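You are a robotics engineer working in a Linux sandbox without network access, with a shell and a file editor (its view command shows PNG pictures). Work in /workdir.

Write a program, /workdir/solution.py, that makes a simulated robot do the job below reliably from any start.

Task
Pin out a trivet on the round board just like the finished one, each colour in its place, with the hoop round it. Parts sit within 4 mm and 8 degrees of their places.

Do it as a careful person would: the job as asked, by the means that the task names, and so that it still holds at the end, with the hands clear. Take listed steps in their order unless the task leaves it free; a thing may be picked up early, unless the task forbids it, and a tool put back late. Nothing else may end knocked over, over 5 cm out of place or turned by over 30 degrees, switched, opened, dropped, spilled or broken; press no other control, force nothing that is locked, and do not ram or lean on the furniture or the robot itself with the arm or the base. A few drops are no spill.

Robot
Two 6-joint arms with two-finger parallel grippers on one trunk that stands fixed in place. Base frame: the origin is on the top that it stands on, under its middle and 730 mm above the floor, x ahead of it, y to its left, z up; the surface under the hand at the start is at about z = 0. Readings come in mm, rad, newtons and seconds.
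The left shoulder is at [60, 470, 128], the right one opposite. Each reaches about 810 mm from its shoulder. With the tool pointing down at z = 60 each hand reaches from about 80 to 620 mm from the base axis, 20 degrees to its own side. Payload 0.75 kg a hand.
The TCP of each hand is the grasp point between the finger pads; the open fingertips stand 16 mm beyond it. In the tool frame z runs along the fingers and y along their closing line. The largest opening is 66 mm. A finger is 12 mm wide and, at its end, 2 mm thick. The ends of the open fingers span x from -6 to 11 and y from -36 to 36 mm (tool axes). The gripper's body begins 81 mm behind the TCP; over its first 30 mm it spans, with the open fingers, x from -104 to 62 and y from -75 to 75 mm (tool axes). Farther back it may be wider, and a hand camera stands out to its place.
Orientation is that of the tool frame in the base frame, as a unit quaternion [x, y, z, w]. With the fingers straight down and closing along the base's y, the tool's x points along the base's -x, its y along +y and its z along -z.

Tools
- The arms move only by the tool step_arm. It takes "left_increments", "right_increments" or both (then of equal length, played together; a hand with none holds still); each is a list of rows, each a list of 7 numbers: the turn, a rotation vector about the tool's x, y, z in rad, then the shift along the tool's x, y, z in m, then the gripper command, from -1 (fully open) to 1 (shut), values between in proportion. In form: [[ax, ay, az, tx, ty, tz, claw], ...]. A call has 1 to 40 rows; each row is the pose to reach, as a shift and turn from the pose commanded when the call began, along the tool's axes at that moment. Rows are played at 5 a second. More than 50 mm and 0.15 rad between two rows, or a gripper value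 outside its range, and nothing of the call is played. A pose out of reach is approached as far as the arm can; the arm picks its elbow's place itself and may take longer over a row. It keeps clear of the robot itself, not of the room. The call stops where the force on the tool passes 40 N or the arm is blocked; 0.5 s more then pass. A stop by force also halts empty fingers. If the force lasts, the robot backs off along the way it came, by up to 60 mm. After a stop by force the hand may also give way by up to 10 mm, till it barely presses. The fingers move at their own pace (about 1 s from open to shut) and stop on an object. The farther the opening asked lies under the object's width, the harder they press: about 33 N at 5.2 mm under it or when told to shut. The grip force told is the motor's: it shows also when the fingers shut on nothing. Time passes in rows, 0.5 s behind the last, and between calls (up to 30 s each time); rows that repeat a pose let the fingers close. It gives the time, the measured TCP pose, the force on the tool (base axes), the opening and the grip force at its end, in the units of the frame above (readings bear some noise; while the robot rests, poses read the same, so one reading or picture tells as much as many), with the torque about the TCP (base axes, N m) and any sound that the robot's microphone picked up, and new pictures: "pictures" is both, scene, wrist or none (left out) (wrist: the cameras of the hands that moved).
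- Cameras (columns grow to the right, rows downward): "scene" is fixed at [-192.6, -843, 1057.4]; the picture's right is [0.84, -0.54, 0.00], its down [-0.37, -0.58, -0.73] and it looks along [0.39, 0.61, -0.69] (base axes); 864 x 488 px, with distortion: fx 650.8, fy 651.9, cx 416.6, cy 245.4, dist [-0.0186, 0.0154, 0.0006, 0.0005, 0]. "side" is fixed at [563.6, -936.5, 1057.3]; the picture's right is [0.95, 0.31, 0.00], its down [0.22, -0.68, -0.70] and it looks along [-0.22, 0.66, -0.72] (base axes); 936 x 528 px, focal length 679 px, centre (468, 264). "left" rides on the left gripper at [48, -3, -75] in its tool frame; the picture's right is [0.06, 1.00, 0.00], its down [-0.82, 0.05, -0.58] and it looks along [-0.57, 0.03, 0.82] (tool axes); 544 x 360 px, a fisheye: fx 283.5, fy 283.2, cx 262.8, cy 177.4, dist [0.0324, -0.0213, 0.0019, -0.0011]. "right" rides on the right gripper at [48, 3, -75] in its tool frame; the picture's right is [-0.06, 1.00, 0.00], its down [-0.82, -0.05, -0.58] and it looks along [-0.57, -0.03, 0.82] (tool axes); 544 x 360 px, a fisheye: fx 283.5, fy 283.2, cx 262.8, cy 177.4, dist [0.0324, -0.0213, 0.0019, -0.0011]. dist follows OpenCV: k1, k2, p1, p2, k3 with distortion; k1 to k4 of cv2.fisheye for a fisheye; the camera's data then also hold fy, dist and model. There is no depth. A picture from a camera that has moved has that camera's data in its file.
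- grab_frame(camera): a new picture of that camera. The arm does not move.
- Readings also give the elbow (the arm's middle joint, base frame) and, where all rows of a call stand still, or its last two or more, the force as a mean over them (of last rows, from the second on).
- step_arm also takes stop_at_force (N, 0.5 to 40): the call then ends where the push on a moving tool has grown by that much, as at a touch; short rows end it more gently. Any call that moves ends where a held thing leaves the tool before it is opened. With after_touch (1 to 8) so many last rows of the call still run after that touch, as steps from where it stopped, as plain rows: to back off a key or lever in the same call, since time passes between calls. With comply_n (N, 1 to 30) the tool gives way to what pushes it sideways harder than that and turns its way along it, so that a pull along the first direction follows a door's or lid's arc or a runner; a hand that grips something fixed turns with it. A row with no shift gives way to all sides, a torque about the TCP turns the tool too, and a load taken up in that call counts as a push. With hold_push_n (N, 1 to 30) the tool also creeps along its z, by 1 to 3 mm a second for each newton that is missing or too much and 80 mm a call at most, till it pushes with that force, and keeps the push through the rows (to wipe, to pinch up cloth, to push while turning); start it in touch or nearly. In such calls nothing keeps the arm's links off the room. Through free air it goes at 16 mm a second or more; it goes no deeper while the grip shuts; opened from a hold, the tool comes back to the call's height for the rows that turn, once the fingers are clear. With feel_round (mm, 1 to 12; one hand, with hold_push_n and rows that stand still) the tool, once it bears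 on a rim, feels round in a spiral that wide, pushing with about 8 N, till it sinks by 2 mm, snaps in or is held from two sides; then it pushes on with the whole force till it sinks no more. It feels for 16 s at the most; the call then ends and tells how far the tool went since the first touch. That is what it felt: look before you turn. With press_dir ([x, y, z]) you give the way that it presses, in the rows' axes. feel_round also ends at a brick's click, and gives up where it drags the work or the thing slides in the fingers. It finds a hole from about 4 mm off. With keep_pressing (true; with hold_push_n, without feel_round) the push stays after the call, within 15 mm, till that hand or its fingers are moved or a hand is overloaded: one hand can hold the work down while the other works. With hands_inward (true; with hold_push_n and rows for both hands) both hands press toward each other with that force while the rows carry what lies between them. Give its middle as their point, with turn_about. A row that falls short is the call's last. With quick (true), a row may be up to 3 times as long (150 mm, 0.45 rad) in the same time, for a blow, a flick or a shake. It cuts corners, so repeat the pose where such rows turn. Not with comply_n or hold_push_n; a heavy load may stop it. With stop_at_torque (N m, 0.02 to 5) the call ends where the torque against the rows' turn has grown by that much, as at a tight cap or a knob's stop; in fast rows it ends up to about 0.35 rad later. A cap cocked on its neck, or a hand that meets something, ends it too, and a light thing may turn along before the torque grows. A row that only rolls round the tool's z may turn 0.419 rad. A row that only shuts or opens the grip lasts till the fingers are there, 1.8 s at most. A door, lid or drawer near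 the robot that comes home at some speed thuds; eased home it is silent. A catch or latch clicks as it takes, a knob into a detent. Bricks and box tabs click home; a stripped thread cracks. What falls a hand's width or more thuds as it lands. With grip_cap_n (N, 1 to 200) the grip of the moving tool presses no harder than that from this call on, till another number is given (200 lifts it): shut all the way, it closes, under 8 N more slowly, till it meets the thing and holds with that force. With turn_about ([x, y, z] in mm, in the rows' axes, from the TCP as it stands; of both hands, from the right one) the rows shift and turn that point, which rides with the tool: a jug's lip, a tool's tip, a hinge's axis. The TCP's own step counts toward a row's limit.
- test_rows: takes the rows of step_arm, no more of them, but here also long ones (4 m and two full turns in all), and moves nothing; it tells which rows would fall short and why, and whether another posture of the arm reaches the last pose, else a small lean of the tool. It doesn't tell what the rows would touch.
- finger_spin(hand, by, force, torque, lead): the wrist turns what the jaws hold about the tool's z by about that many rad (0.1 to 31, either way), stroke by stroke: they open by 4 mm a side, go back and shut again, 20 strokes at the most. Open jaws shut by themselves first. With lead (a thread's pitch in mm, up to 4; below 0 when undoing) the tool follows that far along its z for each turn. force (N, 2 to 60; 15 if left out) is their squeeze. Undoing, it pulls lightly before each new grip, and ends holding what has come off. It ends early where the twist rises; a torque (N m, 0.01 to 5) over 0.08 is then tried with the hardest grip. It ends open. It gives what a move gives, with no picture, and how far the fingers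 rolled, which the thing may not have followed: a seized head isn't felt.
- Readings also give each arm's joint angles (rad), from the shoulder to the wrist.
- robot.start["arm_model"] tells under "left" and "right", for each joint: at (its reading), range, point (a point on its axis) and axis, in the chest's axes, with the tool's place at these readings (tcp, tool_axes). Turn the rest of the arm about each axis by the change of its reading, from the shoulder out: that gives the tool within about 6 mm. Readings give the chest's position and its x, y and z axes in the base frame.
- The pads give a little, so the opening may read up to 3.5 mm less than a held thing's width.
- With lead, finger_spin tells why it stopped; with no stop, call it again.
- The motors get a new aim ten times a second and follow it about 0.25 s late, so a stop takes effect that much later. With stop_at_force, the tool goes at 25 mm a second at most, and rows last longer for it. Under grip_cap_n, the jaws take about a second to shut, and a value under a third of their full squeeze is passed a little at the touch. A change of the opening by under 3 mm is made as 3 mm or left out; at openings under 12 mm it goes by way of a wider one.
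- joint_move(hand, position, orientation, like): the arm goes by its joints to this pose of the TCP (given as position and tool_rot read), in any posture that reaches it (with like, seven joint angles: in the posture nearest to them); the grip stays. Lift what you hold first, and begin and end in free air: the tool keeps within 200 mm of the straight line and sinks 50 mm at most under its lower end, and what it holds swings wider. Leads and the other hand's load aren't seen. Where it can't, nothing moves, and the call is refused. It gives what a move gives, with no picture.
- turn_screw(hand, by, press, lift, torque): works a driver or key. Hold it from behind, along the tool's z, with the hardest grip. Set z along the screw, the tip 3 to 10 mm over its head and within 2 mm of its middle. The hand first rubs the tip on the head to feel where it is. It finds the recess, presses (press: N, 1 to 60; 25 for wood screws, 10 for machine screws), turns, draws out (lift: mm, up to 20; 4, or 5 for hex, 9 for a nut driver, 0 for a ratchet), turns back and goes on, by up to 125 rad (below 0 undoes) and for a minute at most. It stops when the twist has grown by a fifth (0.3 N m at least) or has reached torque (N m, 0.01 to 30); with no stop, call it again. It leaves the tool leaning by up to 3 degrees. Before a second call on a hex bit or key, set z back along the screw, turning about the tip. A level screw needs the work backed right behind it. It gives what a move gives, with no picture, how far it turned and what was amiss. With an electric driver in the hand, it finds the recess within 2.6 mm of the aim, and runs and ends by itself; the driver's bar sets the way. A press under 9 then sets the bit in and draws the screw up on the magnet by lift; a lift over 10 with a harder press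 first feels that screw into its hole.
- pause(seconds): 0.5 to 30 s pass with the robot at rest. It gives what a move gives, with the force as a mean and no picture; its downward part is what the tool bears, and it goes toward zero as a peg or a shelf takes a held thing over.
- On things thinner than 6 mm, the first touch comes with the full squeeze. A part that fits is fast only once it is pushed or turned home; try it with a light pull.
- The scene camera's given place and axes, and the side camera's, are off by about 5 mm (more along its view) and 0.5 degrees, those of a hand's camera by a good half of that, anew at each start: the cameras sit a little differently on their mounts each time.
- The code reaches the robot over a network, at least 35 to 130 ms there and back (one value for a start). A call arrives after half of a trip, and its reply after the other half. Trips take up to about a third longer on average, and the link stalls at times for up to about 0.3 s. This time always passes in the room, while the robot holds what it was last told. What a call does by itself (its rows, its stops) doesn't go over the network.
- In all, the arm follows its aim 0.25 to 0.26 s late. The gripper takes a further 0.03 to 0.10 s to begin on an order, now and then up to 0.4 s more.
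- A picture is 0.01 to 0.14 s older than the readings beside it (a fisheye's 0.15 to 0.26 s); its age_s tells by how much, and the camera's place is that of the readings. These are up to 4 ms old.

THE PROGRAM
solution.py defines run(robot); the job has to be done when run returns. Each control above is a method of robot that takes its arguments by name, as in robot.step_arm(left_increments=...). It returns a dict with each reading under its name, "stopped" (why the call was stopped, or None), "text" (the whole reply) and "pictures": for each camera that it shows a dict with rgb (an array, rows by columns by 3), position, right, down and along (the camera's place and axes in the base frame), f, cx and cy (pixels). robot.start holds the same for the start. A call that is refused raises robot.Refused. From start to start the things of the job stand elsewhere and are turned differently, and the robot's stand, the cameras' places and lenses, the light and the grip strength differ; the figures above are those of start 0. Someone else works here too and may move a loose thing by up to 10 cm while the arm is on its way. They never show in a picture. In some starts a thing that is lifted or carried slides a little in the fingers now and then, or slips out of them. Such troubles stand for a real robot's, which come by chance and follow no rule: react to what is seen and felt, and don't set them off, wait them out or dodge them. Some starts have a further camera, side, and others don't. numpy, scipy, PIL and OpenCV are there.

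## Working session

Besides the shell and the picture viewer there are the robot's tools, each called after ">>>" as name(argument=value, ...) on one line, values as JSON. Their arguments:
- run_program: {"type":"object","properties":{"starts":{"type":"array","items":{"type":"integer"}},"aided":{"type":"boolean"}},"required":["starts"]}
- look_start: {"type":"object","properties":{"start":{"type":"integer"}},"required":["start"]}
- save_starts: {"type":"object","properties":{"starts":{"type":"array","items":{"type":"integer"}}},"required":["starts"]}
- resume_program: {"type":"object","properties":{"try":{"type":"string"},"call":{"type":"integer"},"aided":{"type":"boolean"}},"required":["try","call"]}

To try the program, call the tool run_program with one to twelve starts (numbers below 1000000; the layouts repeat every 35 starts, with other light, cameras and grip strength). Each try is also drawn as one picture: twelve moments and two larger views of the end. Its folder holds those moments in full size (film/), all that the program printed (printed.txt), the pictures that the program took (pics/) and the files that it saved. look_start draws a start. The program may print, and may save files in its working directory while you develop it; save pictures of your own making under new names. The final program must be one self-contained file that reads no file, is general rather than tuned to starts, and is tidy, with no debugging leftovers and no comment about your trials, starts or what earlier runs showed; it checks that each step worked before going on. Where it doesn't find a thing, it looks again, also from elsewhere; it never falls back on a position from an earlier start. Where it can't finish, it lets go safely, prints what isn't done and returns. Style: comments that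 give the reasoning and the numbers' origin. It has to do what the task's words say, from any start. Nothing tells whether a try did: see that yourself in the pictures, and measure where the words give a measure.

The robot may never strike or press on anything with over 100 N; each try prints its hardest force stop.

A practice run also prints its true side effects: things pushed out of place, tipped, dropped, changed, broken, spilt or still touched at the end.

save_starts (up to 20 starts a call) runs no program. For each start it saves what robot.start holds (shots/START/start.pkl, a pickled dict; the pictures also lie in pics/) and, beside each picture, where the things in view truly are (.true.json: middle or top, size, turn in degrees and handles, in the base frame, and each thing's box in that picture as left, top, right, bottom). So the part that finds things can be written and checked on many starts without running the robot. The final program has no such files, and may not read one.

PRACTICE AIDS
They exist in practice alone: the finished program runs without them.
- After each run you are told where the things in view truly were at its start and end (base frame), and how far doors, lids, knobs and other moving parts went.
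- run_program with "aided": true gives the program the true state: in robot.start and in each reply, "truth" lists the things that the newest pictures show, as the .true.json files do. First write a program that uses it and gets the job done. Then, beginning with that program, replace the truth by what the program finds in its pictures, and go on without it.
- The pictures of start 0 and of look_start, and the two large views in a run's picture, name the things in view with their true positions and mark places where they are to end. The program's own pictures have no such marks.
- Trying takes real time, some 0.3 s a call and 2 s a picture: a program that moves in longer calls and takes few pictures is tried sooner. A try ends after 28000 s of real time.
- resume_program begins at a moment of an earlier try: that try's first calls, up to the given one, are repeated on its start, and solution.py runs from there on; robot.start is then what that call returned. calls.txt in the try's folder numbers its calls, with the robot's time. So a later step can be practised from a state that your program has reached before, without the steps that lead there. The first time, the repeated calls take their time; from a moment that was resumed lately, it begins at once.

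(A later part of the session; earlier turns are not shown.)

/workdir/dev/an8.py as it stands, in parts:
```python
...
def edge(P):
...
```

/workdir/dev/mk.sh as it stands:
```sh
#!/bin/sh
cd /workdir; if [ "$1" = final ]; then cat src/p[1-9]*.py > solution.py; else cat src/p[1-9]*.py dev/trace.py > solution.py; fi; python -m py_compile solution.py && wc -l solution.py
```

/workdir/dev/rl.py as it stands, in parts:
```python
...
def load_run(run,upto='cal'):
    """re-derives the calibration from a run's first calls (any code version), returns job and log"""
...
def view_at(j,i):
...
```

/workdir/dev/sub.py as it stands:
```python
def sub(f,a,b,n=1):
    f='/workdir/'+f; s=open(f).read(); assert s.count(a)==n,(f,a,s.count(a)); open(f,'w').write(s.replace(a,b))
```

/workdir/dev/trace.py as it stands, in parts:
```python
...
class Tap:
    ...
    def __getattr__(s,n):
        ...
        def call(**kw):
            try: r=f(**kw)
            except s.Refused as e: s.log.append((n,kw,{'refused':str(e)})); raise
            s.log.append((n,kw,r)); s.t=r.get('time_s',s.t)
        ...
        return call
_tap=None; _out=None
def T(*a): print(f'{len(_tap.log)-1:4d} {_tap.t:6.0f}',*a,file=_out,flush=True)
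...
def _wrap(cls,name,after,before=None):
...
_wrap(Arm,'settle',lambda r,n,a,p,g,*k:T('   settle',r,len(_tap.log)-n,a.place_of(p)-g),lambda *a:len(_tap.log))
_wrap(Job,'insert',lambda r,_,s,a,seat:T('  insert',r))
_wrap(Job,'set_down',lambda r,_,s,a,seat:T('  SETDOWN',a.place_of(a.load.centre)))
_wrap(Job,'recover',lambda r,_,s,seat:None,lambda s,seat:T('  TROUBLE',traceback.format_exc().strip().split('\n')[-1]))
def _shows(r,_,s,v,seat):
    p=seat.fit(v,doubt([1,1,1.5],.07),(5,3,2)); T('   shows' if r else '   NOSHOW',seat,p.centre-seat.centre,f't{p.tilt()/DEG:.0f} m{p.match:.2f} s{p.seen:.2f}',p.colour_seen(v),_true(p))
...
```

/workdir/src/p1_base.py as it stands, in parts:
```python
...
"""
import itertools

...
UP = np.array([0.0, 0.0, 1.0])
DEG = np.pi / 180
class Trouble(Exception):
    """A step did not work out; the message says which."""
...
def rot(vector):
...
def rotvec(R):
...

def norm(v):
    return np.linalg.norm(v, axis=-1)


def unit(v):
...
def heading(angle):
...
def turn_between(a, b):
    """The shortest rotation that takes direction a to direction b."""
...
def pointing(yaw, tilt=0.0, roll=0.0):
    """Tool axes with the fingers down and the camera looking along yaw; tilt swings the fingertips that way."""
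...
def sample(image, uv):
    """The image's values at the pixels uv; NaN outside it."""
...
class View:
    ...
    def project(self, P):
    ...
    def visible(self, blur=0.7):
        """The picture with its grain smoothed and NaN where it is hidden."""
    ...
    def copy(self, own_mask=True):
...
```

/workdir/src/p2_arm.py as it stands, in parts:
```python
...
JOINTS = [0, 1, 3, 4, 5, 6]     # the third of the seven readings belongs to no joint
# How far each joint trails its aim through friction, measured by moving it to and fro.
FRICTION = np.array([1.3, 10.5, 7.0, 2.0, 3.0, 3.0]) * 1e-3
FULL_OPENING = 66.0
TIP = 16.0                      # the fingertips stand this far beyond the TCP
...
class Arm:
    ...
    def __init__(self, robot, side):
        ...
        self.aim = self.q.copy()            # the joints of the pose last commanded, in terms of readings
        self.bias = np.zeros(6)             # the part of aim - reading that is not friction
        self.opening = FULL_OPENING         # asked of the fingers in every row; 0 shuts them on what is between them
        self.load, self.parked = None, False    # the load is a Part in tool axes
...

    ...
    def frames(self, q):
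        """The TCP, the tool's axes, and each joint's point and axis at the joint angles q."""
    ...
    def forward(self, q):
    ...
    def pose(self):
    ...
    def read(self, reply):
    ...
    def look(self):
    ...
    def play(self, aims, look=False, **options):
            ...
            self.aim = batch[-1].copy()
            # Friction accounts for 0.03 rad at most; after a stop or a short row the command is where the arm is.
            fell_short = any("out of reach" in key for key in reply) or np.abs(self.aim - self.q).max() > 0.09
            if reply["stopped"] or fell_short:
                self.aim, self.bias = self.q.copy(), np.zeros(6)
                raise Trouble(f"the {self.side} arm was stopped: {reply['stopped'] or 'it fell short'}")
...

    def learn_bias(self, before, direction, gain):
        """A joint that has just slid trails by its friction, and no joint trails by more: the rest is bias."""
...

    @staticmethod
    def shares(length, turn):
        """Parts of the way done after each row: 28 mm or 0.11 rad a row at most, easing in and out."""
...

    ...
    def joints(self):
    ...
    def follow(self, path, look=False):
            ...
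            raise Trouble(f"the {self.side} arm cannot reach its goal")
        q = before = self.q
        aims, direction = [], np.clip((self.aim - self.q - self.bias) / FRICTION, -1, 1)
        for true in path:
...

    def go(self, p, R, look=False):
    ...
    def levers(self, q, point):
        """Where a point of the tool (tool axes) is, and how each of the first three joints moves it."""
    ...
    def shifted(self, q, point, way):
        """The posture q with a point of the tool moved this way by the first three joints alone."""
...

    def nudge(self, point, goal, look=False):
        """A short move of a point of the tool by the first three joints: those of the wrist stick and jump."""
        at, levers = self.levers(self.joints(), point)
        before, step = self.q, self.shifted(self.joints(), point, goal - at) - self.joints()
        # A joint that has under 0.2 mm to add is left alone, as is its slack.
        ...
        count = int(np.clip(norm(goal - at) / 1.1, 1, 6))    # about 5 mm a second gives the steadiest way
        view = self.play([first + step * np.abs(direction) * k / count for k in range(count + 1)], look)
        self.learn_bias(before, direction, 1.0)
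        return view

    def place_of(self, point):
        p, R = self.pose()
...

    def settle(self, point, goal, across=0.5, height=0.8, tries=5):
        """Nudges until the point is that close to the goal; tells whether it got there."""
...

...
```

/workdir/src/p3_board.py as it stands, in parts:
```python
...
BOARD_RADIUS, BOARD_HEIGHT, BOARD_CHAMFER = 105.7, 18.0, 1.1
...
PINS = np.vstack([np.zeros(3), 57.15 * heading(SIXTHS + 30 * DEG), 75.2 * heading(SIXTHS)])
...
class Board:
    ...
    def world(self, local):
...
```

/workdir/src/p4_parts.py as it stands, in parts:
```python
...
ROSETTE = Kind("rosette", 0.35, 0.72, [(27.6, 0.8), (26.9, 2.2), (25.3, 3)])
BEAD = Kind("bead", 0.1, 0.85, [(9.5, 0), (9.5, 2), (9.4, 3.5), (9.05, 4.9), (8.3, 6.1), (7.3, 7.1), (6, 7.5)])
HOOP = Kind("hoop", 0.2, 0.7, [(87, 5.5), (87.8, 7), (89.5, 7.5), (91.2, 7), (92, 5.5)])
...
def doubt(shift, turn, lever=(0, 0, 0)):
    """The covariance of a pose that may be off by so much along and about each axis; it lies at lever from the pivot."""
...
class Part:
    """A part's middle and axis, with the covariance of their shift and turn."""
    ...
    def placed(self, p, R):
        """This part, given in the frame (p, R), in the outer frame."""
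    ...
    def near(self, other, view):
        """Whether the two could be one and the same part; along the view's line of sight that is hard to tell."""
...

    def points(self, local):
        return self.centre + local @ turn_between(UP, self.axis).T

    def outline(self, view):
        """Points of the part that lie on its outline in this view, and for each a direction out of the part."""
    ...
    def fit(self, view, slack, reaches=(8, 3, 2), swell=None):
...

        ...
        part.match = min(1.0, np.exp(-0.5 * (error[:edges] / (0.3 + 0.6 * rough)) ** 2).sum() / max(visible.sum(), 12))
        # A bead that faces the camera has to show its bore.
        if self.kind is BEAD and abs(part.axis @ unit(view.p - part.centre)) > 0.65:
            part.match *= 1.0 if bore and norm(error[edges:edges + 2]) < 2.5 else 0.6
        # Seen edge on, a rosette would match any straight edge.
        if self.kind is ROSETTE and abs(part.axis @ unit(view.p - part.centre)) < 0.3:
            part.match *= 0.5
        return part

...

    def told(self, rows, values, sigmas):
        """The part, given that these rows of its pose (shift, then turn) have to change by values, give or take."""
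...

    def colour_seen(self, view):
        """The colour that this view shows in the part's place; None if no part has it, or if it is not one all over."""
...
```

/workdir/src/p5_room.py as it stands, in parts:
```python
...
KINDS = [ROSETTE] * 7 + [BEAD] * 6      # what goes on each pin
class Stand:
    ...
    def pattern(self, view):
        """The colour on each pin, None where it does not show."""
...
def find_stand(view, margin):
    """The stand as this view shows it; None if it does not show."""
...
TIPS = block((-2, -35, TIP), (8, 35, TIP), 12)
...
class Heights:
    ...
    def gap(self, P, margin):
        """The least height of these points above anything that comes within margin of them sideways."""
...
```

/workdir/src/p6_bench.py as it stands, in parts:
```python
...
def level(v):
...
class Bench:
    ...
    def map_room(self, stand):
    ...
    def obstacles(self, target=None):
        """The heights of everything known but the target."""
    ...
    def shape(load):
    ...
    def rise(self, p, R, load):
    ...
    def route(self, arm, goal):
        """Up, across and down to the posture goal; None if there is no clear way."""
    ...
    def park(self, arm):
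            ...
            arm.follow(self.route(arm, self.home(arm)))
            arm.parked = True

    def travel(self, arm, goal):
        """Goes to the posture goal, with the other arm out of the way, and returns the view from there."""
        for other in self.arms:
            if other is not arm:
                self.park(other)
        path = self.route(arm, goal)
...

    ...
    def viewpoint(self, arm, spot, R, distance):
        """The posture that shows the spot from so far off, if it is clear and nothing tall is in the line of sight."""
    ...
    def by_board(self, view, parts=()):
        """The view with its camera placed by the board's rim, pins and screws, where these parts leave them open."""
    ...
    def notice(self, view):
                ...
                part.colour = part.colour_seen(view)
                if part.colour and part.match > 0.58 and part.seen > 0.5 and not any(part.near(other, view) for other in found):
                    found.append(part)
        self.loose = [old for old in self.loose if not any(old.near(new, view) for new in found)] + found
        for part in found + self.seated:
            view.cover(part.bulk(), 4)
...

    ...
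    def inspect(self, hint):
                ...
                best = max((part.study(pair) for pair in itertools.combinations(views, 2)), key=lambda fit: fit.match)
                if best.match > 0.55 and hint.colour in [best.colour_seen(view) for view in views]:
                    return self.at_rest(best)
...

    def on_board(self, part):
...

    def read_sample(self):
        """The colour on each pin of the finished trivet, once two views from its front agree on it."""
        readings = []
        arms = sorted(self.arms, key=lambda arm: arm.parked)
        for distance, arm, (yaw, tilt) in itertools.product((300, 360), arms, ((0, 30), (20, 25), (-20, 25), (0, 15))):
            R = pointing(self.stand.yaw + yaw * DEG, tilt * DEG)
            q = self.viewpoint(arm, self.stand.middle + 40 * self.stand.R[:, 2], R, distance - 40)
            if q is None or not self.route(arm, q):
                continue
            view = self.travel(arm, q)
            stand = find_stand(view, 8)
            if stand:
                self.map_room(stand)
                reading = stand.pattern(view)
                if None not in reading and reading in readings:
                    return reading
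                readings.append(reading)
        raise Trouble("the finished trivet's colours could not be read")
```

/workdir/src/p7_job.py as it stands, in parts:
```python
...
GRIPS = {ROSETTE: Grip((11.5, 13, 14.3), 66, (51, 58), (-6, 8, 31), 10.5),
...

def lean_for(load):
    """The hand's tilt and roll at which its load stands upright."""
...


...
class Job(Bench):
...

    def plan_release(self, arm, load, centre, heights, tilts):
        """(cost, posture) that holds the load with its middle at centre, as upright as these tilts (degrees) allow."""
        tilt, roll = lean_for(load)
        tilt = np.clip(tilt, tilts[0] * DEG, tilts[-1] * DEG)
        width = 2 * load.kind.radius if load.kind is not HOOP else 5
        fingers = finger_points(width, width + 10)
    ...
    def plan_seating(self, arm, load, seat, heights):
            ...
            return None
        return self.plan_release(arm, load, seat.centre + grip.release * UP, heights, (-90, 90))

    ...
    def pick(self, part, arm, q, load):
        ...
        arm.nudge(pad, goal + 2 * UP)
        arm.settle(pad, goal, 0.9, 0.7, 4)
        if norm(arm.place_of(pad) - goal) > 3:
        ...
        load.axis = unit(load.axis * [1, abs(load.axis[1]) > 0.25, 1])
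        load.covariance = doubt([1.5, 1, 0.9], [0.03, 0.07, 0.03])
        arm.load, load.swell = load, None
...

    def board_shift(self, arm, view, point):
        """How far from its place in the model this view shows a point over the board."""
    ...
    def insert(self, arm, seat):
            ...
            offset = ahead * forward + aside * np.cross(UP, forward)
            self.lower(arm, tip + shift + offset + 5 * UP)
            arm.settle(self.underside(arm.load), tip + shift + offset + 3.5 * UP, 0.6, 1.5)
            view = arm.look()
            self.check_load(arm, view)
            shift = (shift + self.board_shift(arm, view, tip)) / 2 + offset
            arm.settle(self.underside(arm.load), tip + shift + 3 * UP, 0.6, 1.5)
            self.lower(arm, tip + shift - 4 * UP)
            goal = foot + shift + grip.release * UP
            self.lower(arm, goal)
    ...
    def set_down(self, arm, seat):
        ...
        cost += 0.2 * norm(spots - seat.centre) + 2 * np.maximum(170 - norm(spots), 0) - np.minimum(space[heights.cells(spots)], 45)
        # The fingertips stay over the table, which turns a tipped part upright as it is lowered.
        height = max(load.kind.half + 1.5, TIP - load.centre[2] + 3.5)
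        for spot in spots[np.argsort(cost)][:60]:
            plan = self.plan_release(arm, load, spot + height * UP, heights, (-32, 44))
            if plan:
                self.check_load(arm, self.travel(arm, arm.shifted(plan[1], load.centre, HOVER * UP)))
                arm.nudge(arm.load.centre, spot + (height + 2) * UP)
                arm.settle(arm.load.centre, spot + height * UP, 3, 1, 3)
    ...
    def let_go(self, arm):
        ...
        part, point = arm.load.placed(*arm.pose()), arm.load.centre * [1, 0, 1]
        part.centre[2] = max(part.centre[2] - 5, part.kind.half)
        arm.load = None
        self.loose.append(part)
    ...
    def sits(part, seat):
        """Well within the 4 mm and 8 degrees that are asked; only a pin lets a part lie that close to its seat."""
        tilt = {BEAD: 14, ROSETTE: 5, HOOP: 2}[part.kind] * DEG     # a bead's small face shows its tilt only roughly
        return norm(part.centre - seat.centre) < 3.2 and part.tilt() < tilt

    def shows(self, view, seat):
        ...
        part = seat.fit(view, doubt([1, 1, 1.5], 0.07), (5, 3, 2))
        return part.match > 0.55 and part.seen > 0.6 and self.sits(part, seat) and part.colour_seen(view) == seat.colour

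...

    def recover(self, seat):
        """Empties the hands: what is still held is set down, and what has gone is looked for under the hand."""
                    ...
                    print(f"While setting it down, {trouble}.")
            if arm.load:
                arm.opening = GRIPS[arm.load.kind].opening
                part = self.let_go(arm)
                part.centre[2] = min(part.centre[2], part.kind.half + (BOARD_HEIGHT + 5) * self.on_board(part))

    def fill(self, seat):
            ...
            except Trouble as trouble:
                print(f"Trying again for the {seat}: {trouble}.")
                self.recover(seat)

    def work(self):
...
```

View /workdir/pics/k9.png

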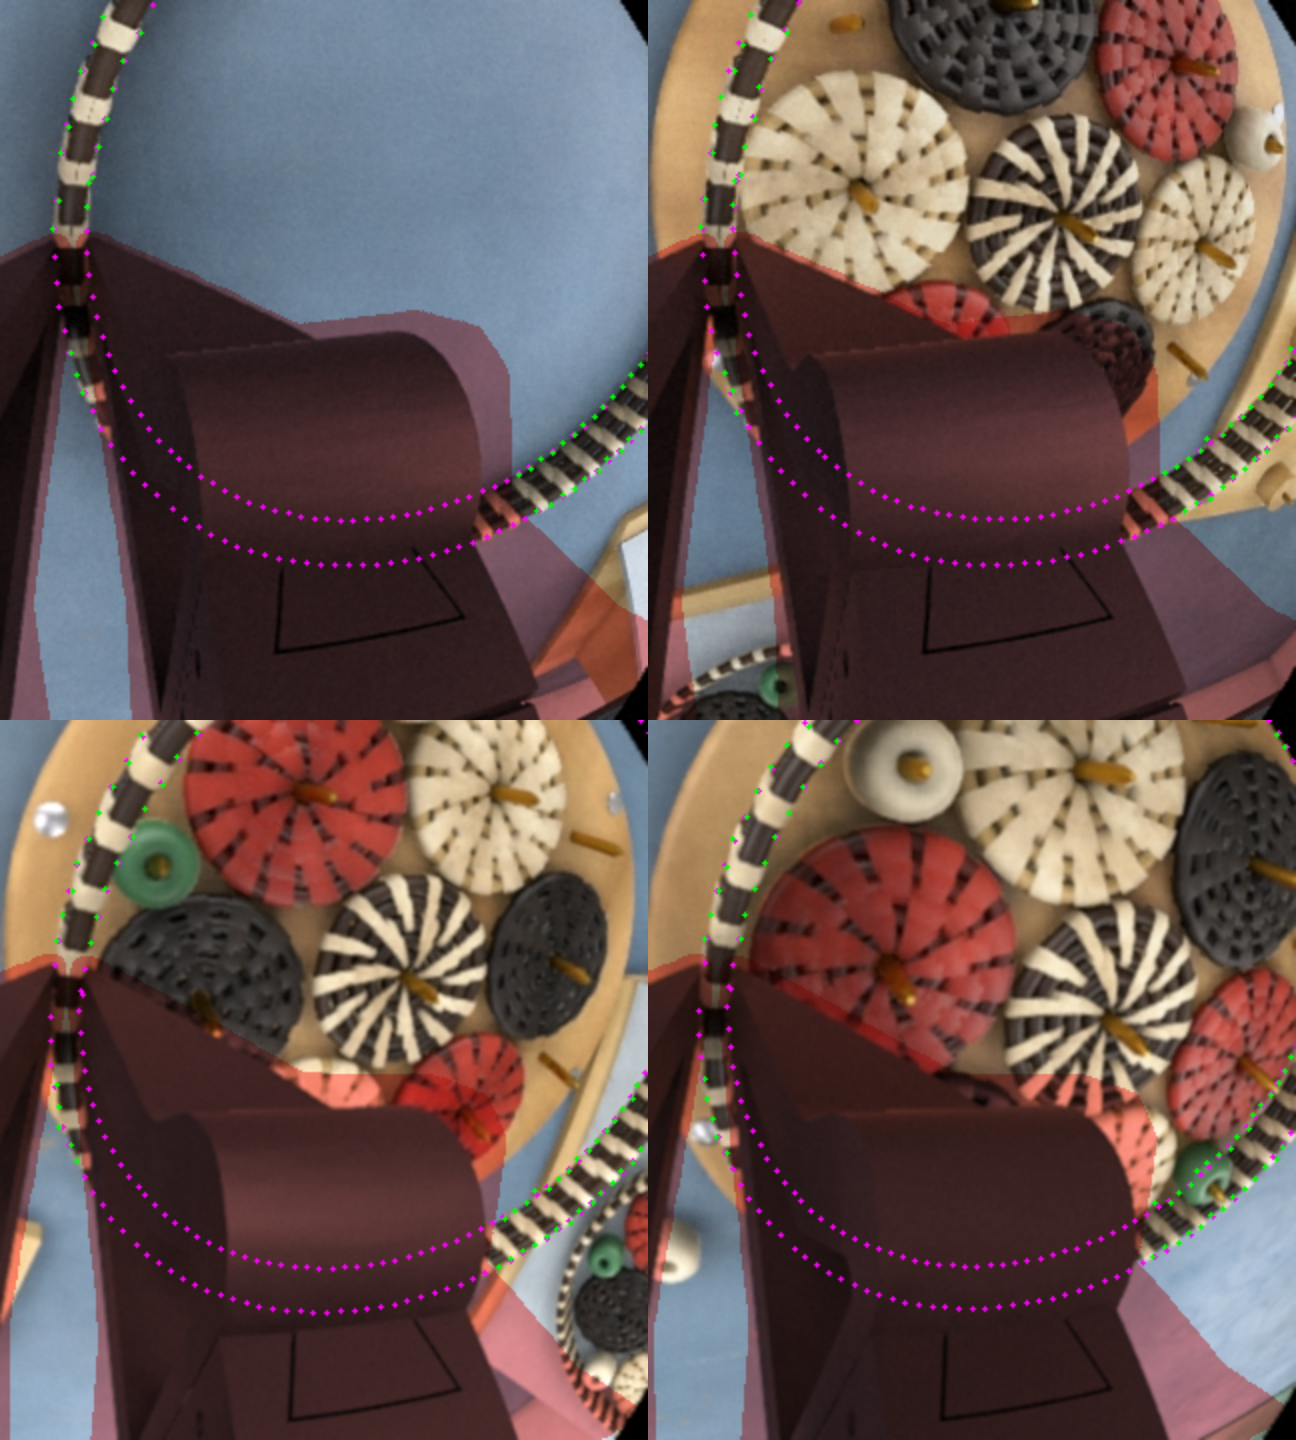

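```bash
cd /workdir; python - <<'E'
exec(open('dev/sub.py').read())
# ---- base
sub('src/p1_base.py','''def norm(v):''','''def quaternion(R):
    vector = rotvec(R)
    return [*map(float, unit(vector) * np.sin(norm(vector) / 2)), float(np.cos(norm(vector) / 2))]


def norm(v):''')
# ---- arm
sub('src/p2_arm.py','''# How far each joint trails its aim through friction, measured by moving it to and fro.
FRICTION = np.array([1.3, 10.5, 7.0, 2.0, 3.0, 3.0]) * 1e-3
''','''# Measured by moving each joint to and fro: how far it trails its aim through friction, and how far it sags.
# The shoulder's figures hold with the hand 300 mm out, and grow in step with that lever.
FRICTION = np.array([2.2, 9.6, 4.2, 2.0, 3.5, 2.5]) * 1e-3
SAG = np.array([0, 12, 7, 0, 0, 0]) * 1e-3
''')
sub('src/p2_arm.py','''        self.bias = np.zeros(6)             # the part of aim - reading that is not friction
''','''        self.aim_known = False
        self.learnt = np.zeros((2, 6))      # what this arm's moves have shown to be amiss in its slack
''')
s=open('src/p2_arm.py').read()
a=s.index('    def learn_bias'); b=s.index('    @staticmethod\n    def shares')
s=s[:a]+'''    def fix_aim(self):
        """Rows count from the pose last commanded, which no reading tells; a move by the joints sets it outright."""
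        p, R = self.forward(self.aim)
        try:
            reply = self.robot.joint_move(hand=self.side, position=list(map(float, p - self.shift)), orientation=quaternion(R),
                                          like=list(map(float, np.insert(self.aim, 2, 0))))
        except self.robot.Refused as refusal:
            raise Trouble(f"the {self.side} arm refused a move: {refusal}")
        self.read(reply)
        self.aim_known, self.learnt = True, np.zeros((2, 6))

    def slack(self, q):
        """How far each joint's aim has to be off its reading q for it to slide backward (first row) or forward."""
        p, _, points, axes = self.frames(q)
        lever = -np.cross(axes, (p + points[4]) / 2 - points)[:, 2]
        scale = np.where(np.arange(6) == 1, np.maximum(np.abs(lever) / 300, 0.5), 1)
        return (np.outer([-1, 1], FRICTION) - SAG * np.sign(lever)) * scale + self.learnt

    def learn(self, direction, gain):
        """A joint that has been driven one way rests at that end of its slack, give or take 0.003 rad."""
        error = np.clip(self.aim - self.q - self.slack(self.q), -0.008, 0.008)
        # The other end moves along by half, as a wrong sag shifts both.
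        change = gain * (error * (np.outer([-1, 1], direction) > 0)).sum(0)
        self.learnt = np.clip(self.learnt + change * (0.75 + 0.25 * np.outer([-1, 1], direction)), -0.015, 0.015)

'''+s[b:]
a=s.index('        q = before = self.q\n'); b=s.index('    def go(')
s=s[:a]+'''        q, (low, high) = self.q, self.slack(self.q)
        aims, direction = [], np.clip((2 * (self.aim - q) - low - high) / np.maximum(high - low, 0.001), -1, 1)
        for true in path:
            direction = np.clip(direction + (true - self.offsets - q) / 0.002, -1, 1)
            q = true - self.offsets
            low, high = self.slack(q)
            aims.append(q + (low + high + direction * (high - low)) / 2)
        view = self.play(aims, look)
        self.learn(np.trunc(direction), 0.25)
        return view

'''+s[b:]
a=s.index('        before, step = self.q, self.shifted('); b=s.index('    def place_of')
s=s[:a]+'''        step = self.shifted(self.joints(), point, goal - at) - self.joints()
        # A joint that has under 0.3 mm to add is left alone, as is its slack.
        direction = np.sign(step) * np.r_[np.abs(step[:3]) * norm(levers) > 0.3, 0, 0, 0]
        # The slack is taken up first; a joint that already pushes the right way keeps that push.
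        low, high = self.slack(self.q)
        first = self.aim + direction * np.maximum(0, direction * (self.q + np.where(direction > 0, high, low) - self.aim))
        count = int(np.clip(norm(goal - at) / 1.1, 1, 6))    # about 5 mm a second gives the steadiest way
        view = self.play([first + step * np.abs(direction) * k / count for k in range(count + 1)], look)
        self.learn(direction, 0.5)
        return view

'''+s[b:]
s=s.replace("self.aim, self.bias = self.q.copy(), np.zeros(6)","self.aim, self.aim_known = self.q.copy(), False")
s=s.replace("Friction accounts for 0.03 rad at most; after a stop or a short row the command is where the arm is.","Friction and sag account for 0.04 rad; after a stop or a short row the command is about where the arm is.")
s=s.replace("def settle(self, point, goal, across=0.5, height=0.8, tries=5):","def settle(self, point, goal, across, height, tries):")
s=s.replace("    def nudge(self, point, goal, look=False):","    def nudge(self, point, goal):").replace("        view = self.play([first + step * np.abs(direction) * k / count for k in range(count + 1)], look)\n        self.learn(direction, 0.5)\n        return view\n","        self.play([first + step * np.abs(direction) * k / count for k in range(count + 1)])\n        self.learn(direction, 0.5)\n")
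open('src/p2_arm.py','w').write(s)
# ---- parts
sub('src/p4_parts.py','''        # A bead that faces the camera has to show its bore.
        if self.kind is BEAD and abs(part.axis @ unit(view.p - part.centre)) > 0.65:
            part.match *= 1.0 if bore and norm(error[edges:edges + 2]) < 2.5 else 0.6
        # Seen edge on, a rosette would match any straight edge.
        if self.kind is ROSETTE and abs(part.axis @ unit(view.p - part.centre)) < 0.3:
''','''        # A bead that faces the camera has to show a dark bore, unless the camera looks right through it.
        facing = abs(part.axis @ unit(view.p - part.centre))
        if self.kind is BEAD and 0.65 < facing < 0.96 and not (bore and norm(error[edges:edges + 2]) < 2.5):
            part.match *= 0.7
        # Seen edge on, a rosette would match any straight edge.
        if self.kind is ROSETTE and facing < 0.3:
''')
# ---- bench
sub('src/p6_bench.py','''            arm.parked = True

''','''            arm.parked = True
        if not arm.aim_known:
            arm.fix_aim()

''')
sub('src/p6_bench.py','''            if other is not arm:
                self.park(other)''','''            if other is not arm or not arm.aim_known:
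                self.park(other)''')
sub('src/p6_bench.py','''                if part.colour and part.match > 0.58 and part.seen > 0.5 and not any(part.near(other, view) for other in found):
                    found.append(part)
        self.loose = [old for old in self.loose if not any(old.near(new, view) for new in found)] + found
''','''                sound = part.colour and part.match > part.kind.sure - 0.14 and part.seen > 0.5
                if sound and not any(part.near(other, view) for other in self.seated + found):
                    found.append(part)
        self.loose = [old for old in self.loose if not (any(old.near(new, view) for new in found) or old.gone(view))] + found
''')
sub('src/p4_parts.py','''    def told(self''','''    def gone(self, view):
        """Whether this view has a good sight of the part's place and shows no such outline there."""
        way = self.centre - view.p
        if norm(way) > 380 or unit(way)[2] > -0.7 or not np.isfinite(sample(view.rgb, view.project(self.centre[None]))).all():
            return False
        part = self.fit(view, doubt(4, 0.05), (10, 3, 2))
        return part.seen > 0.75 and part.match < 0.3

    def told(self''')
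sub('src/p6_bench.py','''if best.match > 0.55 and hint.colour''','''if best.match > hint.kind.sure - 0.22 and hint.colour''')
s=open('src/p6_bench.py').read()
a=s.index('    def read_sample')
s=s[:a]+'''    def read_sample(self):
        """The colour on each pin of the finished trivet, once it has won by two votes among the views from its front."""
        votes = [collections.Counter() for _ in PINS]
        arms = sorted(self.arms, key=lambda arm: arm.parked)
        for distance, arm, yaw, tilt in itertools.product((260, 320, 210), arms, (0, 20, -20, 40, -40), (30, 15, 40)):
            R = pointing(self.stand.yaw + yaw * DEG, tilt * DEG)
            q = self.viewpoint(arm, self.stand.middle + 40 * self.stand.R[:, 2], R, distance)
            if q is None or not self.route(arm, q):
                continue
            view = self.travel(arm, q)
            stand = find_stand(view, 8)
            if stand:
                self.map_room(stand)
                for vote, colour in zip(votes, stand.pattern(view)):
                    vote.update([colour] if colour else [])
                if all(vote and 2 * max(vote.values()) - sum(vote.values()) >= 2 for vote in votes):
                    return [max(vote, key=vote.get) for vote in votes]
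        raise Trouble("the finished trivet's colours could not be read")

'''
open('src/p6_bench.py','w').write(s)
sub('src/p1_base.py','import itertools','import collections\nimport itertools')
# ---- job
s=open('src/p7_job.py').read()
a=s.index('        load.covariance = doubt([1.5, 1, 0.9]'); b=s.index('    def board_shift')
s=s[:a]+'''        load.covariance = doubt(0, 0)
        arm.load, load.swell = load, None
        self.check_load(arm, view, [1.5, 1, 1], [0.02, 0.06, 0.02])
        arm.nudge(pad, goal + 14 * UP)
        self.failed_grasps.pop()

    def check_load(self, arm, view, shift=(2.5, 0.3, 2.5), turn=(0.01, 0.1, 0.01)):
        """Refits the load's pose in the hand; it may have slid, turned about the fingers' closing line, or gone."""
        load, widths = arm.load, GRIPS[arm.load.kind].widths
        if not widths[0] < arm.width < widths[1]:
            raise Trouble(f"the {load} is not in the fingers")
        view = view.copy(False)
        view.p, view.R = arm.mount
        slack, top = doubt(shift, turn, load.centre * [0, 1, 0]), -np.inf
        for angle in (0, 18, -18, 36, -36, 54, -54, 75, -75):
            start = Part(load.kind, load.colour, load.centre, rot([0, angle * DEG, 0]) @ load.axis, load.covariance)
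            fit = start.fit(view, slack, (14, 6, 3, 2), load.swell)
            # An outline suits two mirrored tilts; the one that asks for less movement is the likelier.
            score = fit.match - 0.15 * fit.angle_to(load) - 0.005 * norm(fit.centre - load.centre)
            if score > top:
                best, top = fit, score
            if top > max(0.45, 0.75 * load.match):
                break
        if best.match < 0.35:
            raise Trouble(f"the {load} does not show in the fingers")
        # Distance is judged poorly by size: where nothing has moved across the picture, the first fit holds.
        moved = norm(np.cross(best.centre - load.centre, unit(load.centre - view.p)))
        if load.swell is None or moved > 0.5 or best.angle_to(load) > min(4 * DEG, 1.5 / load.kind.radius):
            arm.load = best

'''+s[b:]
open('src/p7_job.py','w').write(s)
sub('src/p4_parts.py','''    def points(self, local):''','''    def angle_to(self, other):
        return np.arccos(min(1.0, abs(self.axis @ other.axis)))

    def points(self, local):''')
sub('src/p7_job.py','''        arm.settle(pad, goal, 0.9, 0.7, 4)''','''        arm.settle(pad, goal, 1.2, 0.8, 5)''')
sub('src/p7_job.py','''            self.lower(arm, tip + shift + offset + 5 * UP)
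            arm.settle(self.underside(arm.load), tip + shift + offset + 3.5 * UP, 0.6, 1.5)
            view = arm.look()
            self.check_load(arm, view)
            shift = (shift + self.board_shift(arm, view, tip)) / 2 + offset
            arm.settle(self.underside(arm.load), tip + shift + 3 * UP, 0.6, 1.5)
            self.lower(arm, tip + shift - 4 * UP)
''','''            self.lower(arm, tip + shift + offset + 6 * UP)
            view = arm.look()
            self.check_load(arm, view)
            shift = (shift + self.board_shift(arm, view, tip)) / 2 + offset
            # The last bit of the way onto the pin is left to the shoulder, so that no other joint can jump.
            point = self.underside(arm.load)
            arc = arm.levers(arm.joints(), point)[1][1]
            arc = UP if seat.kind is HOOP else arc / arc[2]
            arm.settle(point, tip + shift + 3.5 * arc, 0.6, 1.8, 8)
            self.lower(arm, arm.place_of(point) - (arm.place_of(point) - tip - shift + 4 * UP)[2] * arc)
''')
sub('src/p7_job.py','''        # The fingertips stay over the table, which turns a tipped part upright as it is lowered.
        height = max(load.kind.half + 1.5, TIP - load.centre[2] + 3.5)
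        for spot in spots[np.argsort(cost)][:60]:
            plan = self.plan_release(arm, load, spot + height * UP, heights, (-32, 44))
''','''        # The fingertips stay over the table, which turns a tipped part upright as it is lowered.
        tilt, roll = lean_for(load)
        tilt = np.clip(tilt, -32 * DEG, 44 * DEG)
        height = max(load.kind.half + 1.5, 2.5 - ((TIPS - load.centre) @ pointing(0, tilt, roll)[2]).min())
        for spot in spots[np.argsort(cost)][:120]:
            plan = self.plan_release(arm, load, spot + height * UP, heights, tilt, roll)
''')
sub('src/p7_job.py','''    def plan_release(self, arm, load, centre, heights, tilts):
        """(cost, posture) that holds the load with its middle at centre, as upright as these tilts (degrees) allow."""
        tilt, roll = lean_for(load)
        tilt = np.clip(tilt, tilts[0] * DEG, tilts[-1] * DEG)
''','''    def plan_release(self, arm, load, centre, heights, tilt, roll):
        """(cost, posture) that holds the load with its middle at centre and the hand at this lean."""
''')
sub('src/p7_job.py','''heights, (-90, 90))''','''heights, *lean_for(load))''')
sub('src/p7_job.py','''        tilt = {BEAD: 14, ROSETTE: 5, HOOP: 2}[part.kind] * DEG     # a bead's small face shows its tilt only roughly
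        return norm(part.centre - seat.centre) < 3.2 and part.tilt() < tilt
''','''        # A bead's pin hides the bore that tells its tilt, and leaves it none; the hoop has 3 mm of play round the rest.
        tilt, play = {BEAD: (90, 2.8), ROSETTE: (5, 2.8), HOOP: (2, 3.8)}[part.kind]
        off = part.centre - seat.centre
        return norm(level(off)) < play and abs(off[2]) < 2.8 and part.tilt() <= tilt * DEG
''')
sub('src/p7_job.py','''        return part.match > 0.55 and part.seen > 0.6 and self.sits(part, seat) and part.colour_seen(view) == seat.colour''','''        sound = part.match > seat.kind.sure - 0.28 and part.seen > 0.6
        return sound and self.sits(part, seat) and part.colour_seen(view) == seat.colour''')
sub('src/p7_job.py','''            if arm.load:
                arm.opening = GRIPS[arm.load.kind].opening
                part = self.let_go(arm)
''','''            if arm.load and arm.width > GRIPS[arm.load.kind].widths[0]:
                # With nowhere better to put it, it is at least not dropped.
                p, R = arm.pose()
                fall = self.obstacles(arm.load.placed(p, R)).gap(p + self.shape(arm.load) @ R.T, 4)
                if fall > 8:
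                    arm.nudge(arm.load.centre, arm.place_of(arm.load.centre) - (fall - 4) * UP)
            if arm.load:
                part = self.let_go(arm)
''')
E
sed -n '/def fill/,/def work/p' src/p7_job.py | head -5; dev/mk.sh
```

```text
    def fill(self, seat):
        """Finds the part for this seat and puts it there, as often as it takes."""
        self.failed_grasps = []
        for _ in range(10):
            part = None
1901 solution.py
```

```bash
cd /workdir; python - <<'E'
exec(open('dev/sub.py').read())
s=open('src/p7_job.py').read()
a=s.index('    def recover'); b=s.index('    def fill')
s=s[:a]+'''    def lay_aside(self, arm, seat):
        """Gets a load that is still held down to a bare spot or, failing that, to just over what lies under it."""
        if self.rise(*arm.pose(), arm.load) < 20:
            try:
                return self.set_down(arm, seat)
            except Trouble as trouble:
                print(f"While setting the {arm.load} down: {trouble}.")
        p, R = arm.pose()
        fall = self.obstacles(arm.load.placed(p, R)).gap(p + self.shape(arm.load) @ R.T, 4)
        if fall > 8 and arm.holds():
            arm.go(p - (fall - 4) * UP, R)

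    def recover(self, seat):
        """Empties the hands: what is still held is set down, and what has gone is looked for under the hand."""
        for arm in self.arms:
            for step in (self.lay_aside, self.let_go):
                try:
                    if arm.load and (arm.holds() or step == self.let_go):
                        step(arm, seat) if step == self.lay_aside else step(arm)
                except Trouble as trouble:
                    print(f"While emptying the {arm.side} hand: {trouble}.")

'''+s[b:]
s=s.replace('''            for step in (self.lay_aside, self.let_go):
                try:
                    if arm.load and (arm.holds() or step == self.let_go):
                        step(arm, seat) if step == self.lay_aside else step(arm)
                except Trouble as trouble:
                    print(f"While emptying the {arm.side} hand: {trouble}.")
''','''            try:
                if holds(arm):
                    self.lay_aside(arm, seat)
            except Trouble as trouble:
                print(f"While lowering the {arm.load}: {trouble}.")
            if arm.load:
                self.let_go(arm)
''').replace('arm.holds()','holds(arm)')
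s=s.replace('''def lean_for(load):''','''def holds(arm):
    """Whether the fingers still stand as far apart as their load is wide."""
    return bool(arm.load) and GRIPS[arm.load.kind].widths[0] < arm.width < GRIPS[arm.load.kind].widths[1]


def lean_for(load):''')
s=s.replace('''        load, widths = arm.load, GRIPS[arm.load.kind].widths
        if not widths[0] < arm.width < widths[1]:
''','''        load = arm.load
        if not holds(arm):
''')
s=s.replace('''        part.centre[2] = max(part.centre[2] - 5, part.kind.half)
''','''        part.centre[2] = part.kind.half + BOARD_HEIGHT * self.on_board(part)
''')
s=s.replace('''        self.failed_grasps = []
        for _ in range(10):
            part = None
            try:
                part = self.locate(seat)
''','''        self.failed_grasps = []
        for _ in range(10):
            try:
                self.recover(seat)
                part = self.locate(seat)
''').replace('''                print(f"Trying again for the {seat}: {trouble}.")
                self.recover(seat)
''','''                print(f"Trying again for the {seat}: {trouble}.")
        self.recover(seat)
''')
open('src/p7_job.py','w').write(s)
s=open('dev/trace.py').read()
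s=s.replace("_wrap(Job,'recover',lambda r,_,s,seat:None,lambda s,seat:T('  TROUBLE',traceback.format_exc().strip().split('\\n')[-1]))","""_print=print
def print(*a,**k):
    if 'file' not in k and _out: T('  TROUBLE' if 'pinned out' not in str(a[0]) else '',*a)
    _print(*a,**k)""")
s=s.replace("            try: r=f(**kw)\n","            if len(s.log)>MAXCALLS: raise SystemError('dev abort')\n            try: r=f(**kw)\n").replace("_tap=None; _out=None","_tap=None; _out=None; MAXCALLS=900")
s=s.replace("_wrap(Job,'insert'","_wrap(Bench,'travel',lambda r,_,s,a,g:T('   ARRIVE OFF',a.pose()[0]-a.forward(g)[0]) if norm(a.pose()[0]-a.forward(g)[0])>4 else None)\n_wrap(Job,'insert'")
open('dev/trace.py','w').write(s)
E
cat > dev/k12.py <<'E'
exec(open('/workdir/dev/rl.py').read())
j=load_run('010_start20'); names=dict(s='striped',b='black',c='cream',r='red',g='green'); rng=np.random.default_rng(0)
j.seats=[Part(k,names[c],p+k.half*UP) for k,c,p in zip(KINDS,'sbcrbcrcgcgcg',j.board.world(PINS))]+[Part(HOOP,'striped',j.board.centre+7.5*UP)]
off=j.board.centre-[280,40,18]; S={}
idx=[i for i,(n,kw,r) in enumerate(j.log) if i>180 and r.get('pictures') and r.get(list(r['pictures'])[0]+'_width',0)>62]
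for i in idx[::4]:
    v=view_at(j,i)
    if v.p[2]<150 or norm(v.p-j.board.centre)>300: continue
    there=[any(x['name'].startswith(s.colour) and s.kind.name in x['name'] and norm(x['centre']+off-s.centre)<4 for x in v.truth) for s in j.seats]
    j.seated=[s for s,t in zip(j.seats,there) if t]; v=j.by_board(v)
    for s,t in zip(j.seats,there):
        if np.isfinite(sample(v.visible(),v.project(s.outline(v)[0]))[:,0]).mean()<.8 or norm(s.centre-v.p)>270: continue
        S.setdefault((str(s),'there' if t else 'empty'),[]).append(j.shows(v,s))
        if t:
            for tag,d,ax in(('side6',6*heading(rng.uniform(0,7)),UP),('up6',-6*UP,UP),('up20',-20*UP,UP),('tilt10',-3*UP,UP+.17*heading(rng.uniform(0,7)))):
                if tag=='tilt10' and s.kind is BEAD: continue
                h=Part(s.kind,s.colour,s.centre+d,ax); p=h.fit(v,doubt([1,1,1.5],.07),(5,3,2)); q=p.placed(np.zeros(3),np.eye(3)); q.axis=turn_between(h.axis,UP)@p.axis
                S.setdefault((str(s),tag),[]).append(p.match>s.kind.sure-.28 and j.sits(q,h) and p.colour_seen(v)==s.colour)
for n in sorted({k[0] for k in S}): print(n,{k[1]:f'{sum(x)}/{len(x)}' for k,x in S.items() if k[0]==n})
E
python dev/k12.py
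```

```text
black rosette {'empty': '0/4', 'there': '58/59', 'side6': '0/59', 'up6': '13/59', 'up20': '0/59', 'tilt10': '4/59'}
cream bead {'empty': '0/66', 'there': '10/11', 'side6': '0/11', 'up6': '1/11', 'up20': '0/11'}
cream rosette {'empty': '0/13', 'there': '49/54', 'side6': '2/54', 'up6': '6/54', 'up20': '0/54', 'tilt10': '4/54'}
green bead {'empty': '0/82', 'there': '40/43', 'side6': '3/43', 'up6': '3/43', 'up20': '0/43'}
red rosette {'empty': '0/14', 'there': '40/42', 'side6': '1/42', 'up6': '2/42', 'up20': '1/42', 'tilt10': '1/42'}
striped hoop {'empty': '0/2', 'there': '1/1', 'side6': '0/1', 'up6': '0/1', 'up20': '0/1', 'tilt10': '0/1'}
striped rosette {'there': '37/37', 'side6': '5/37', 'up6': '7/37', 'up20': '0/37', 'tilt10': '10/37'}
```

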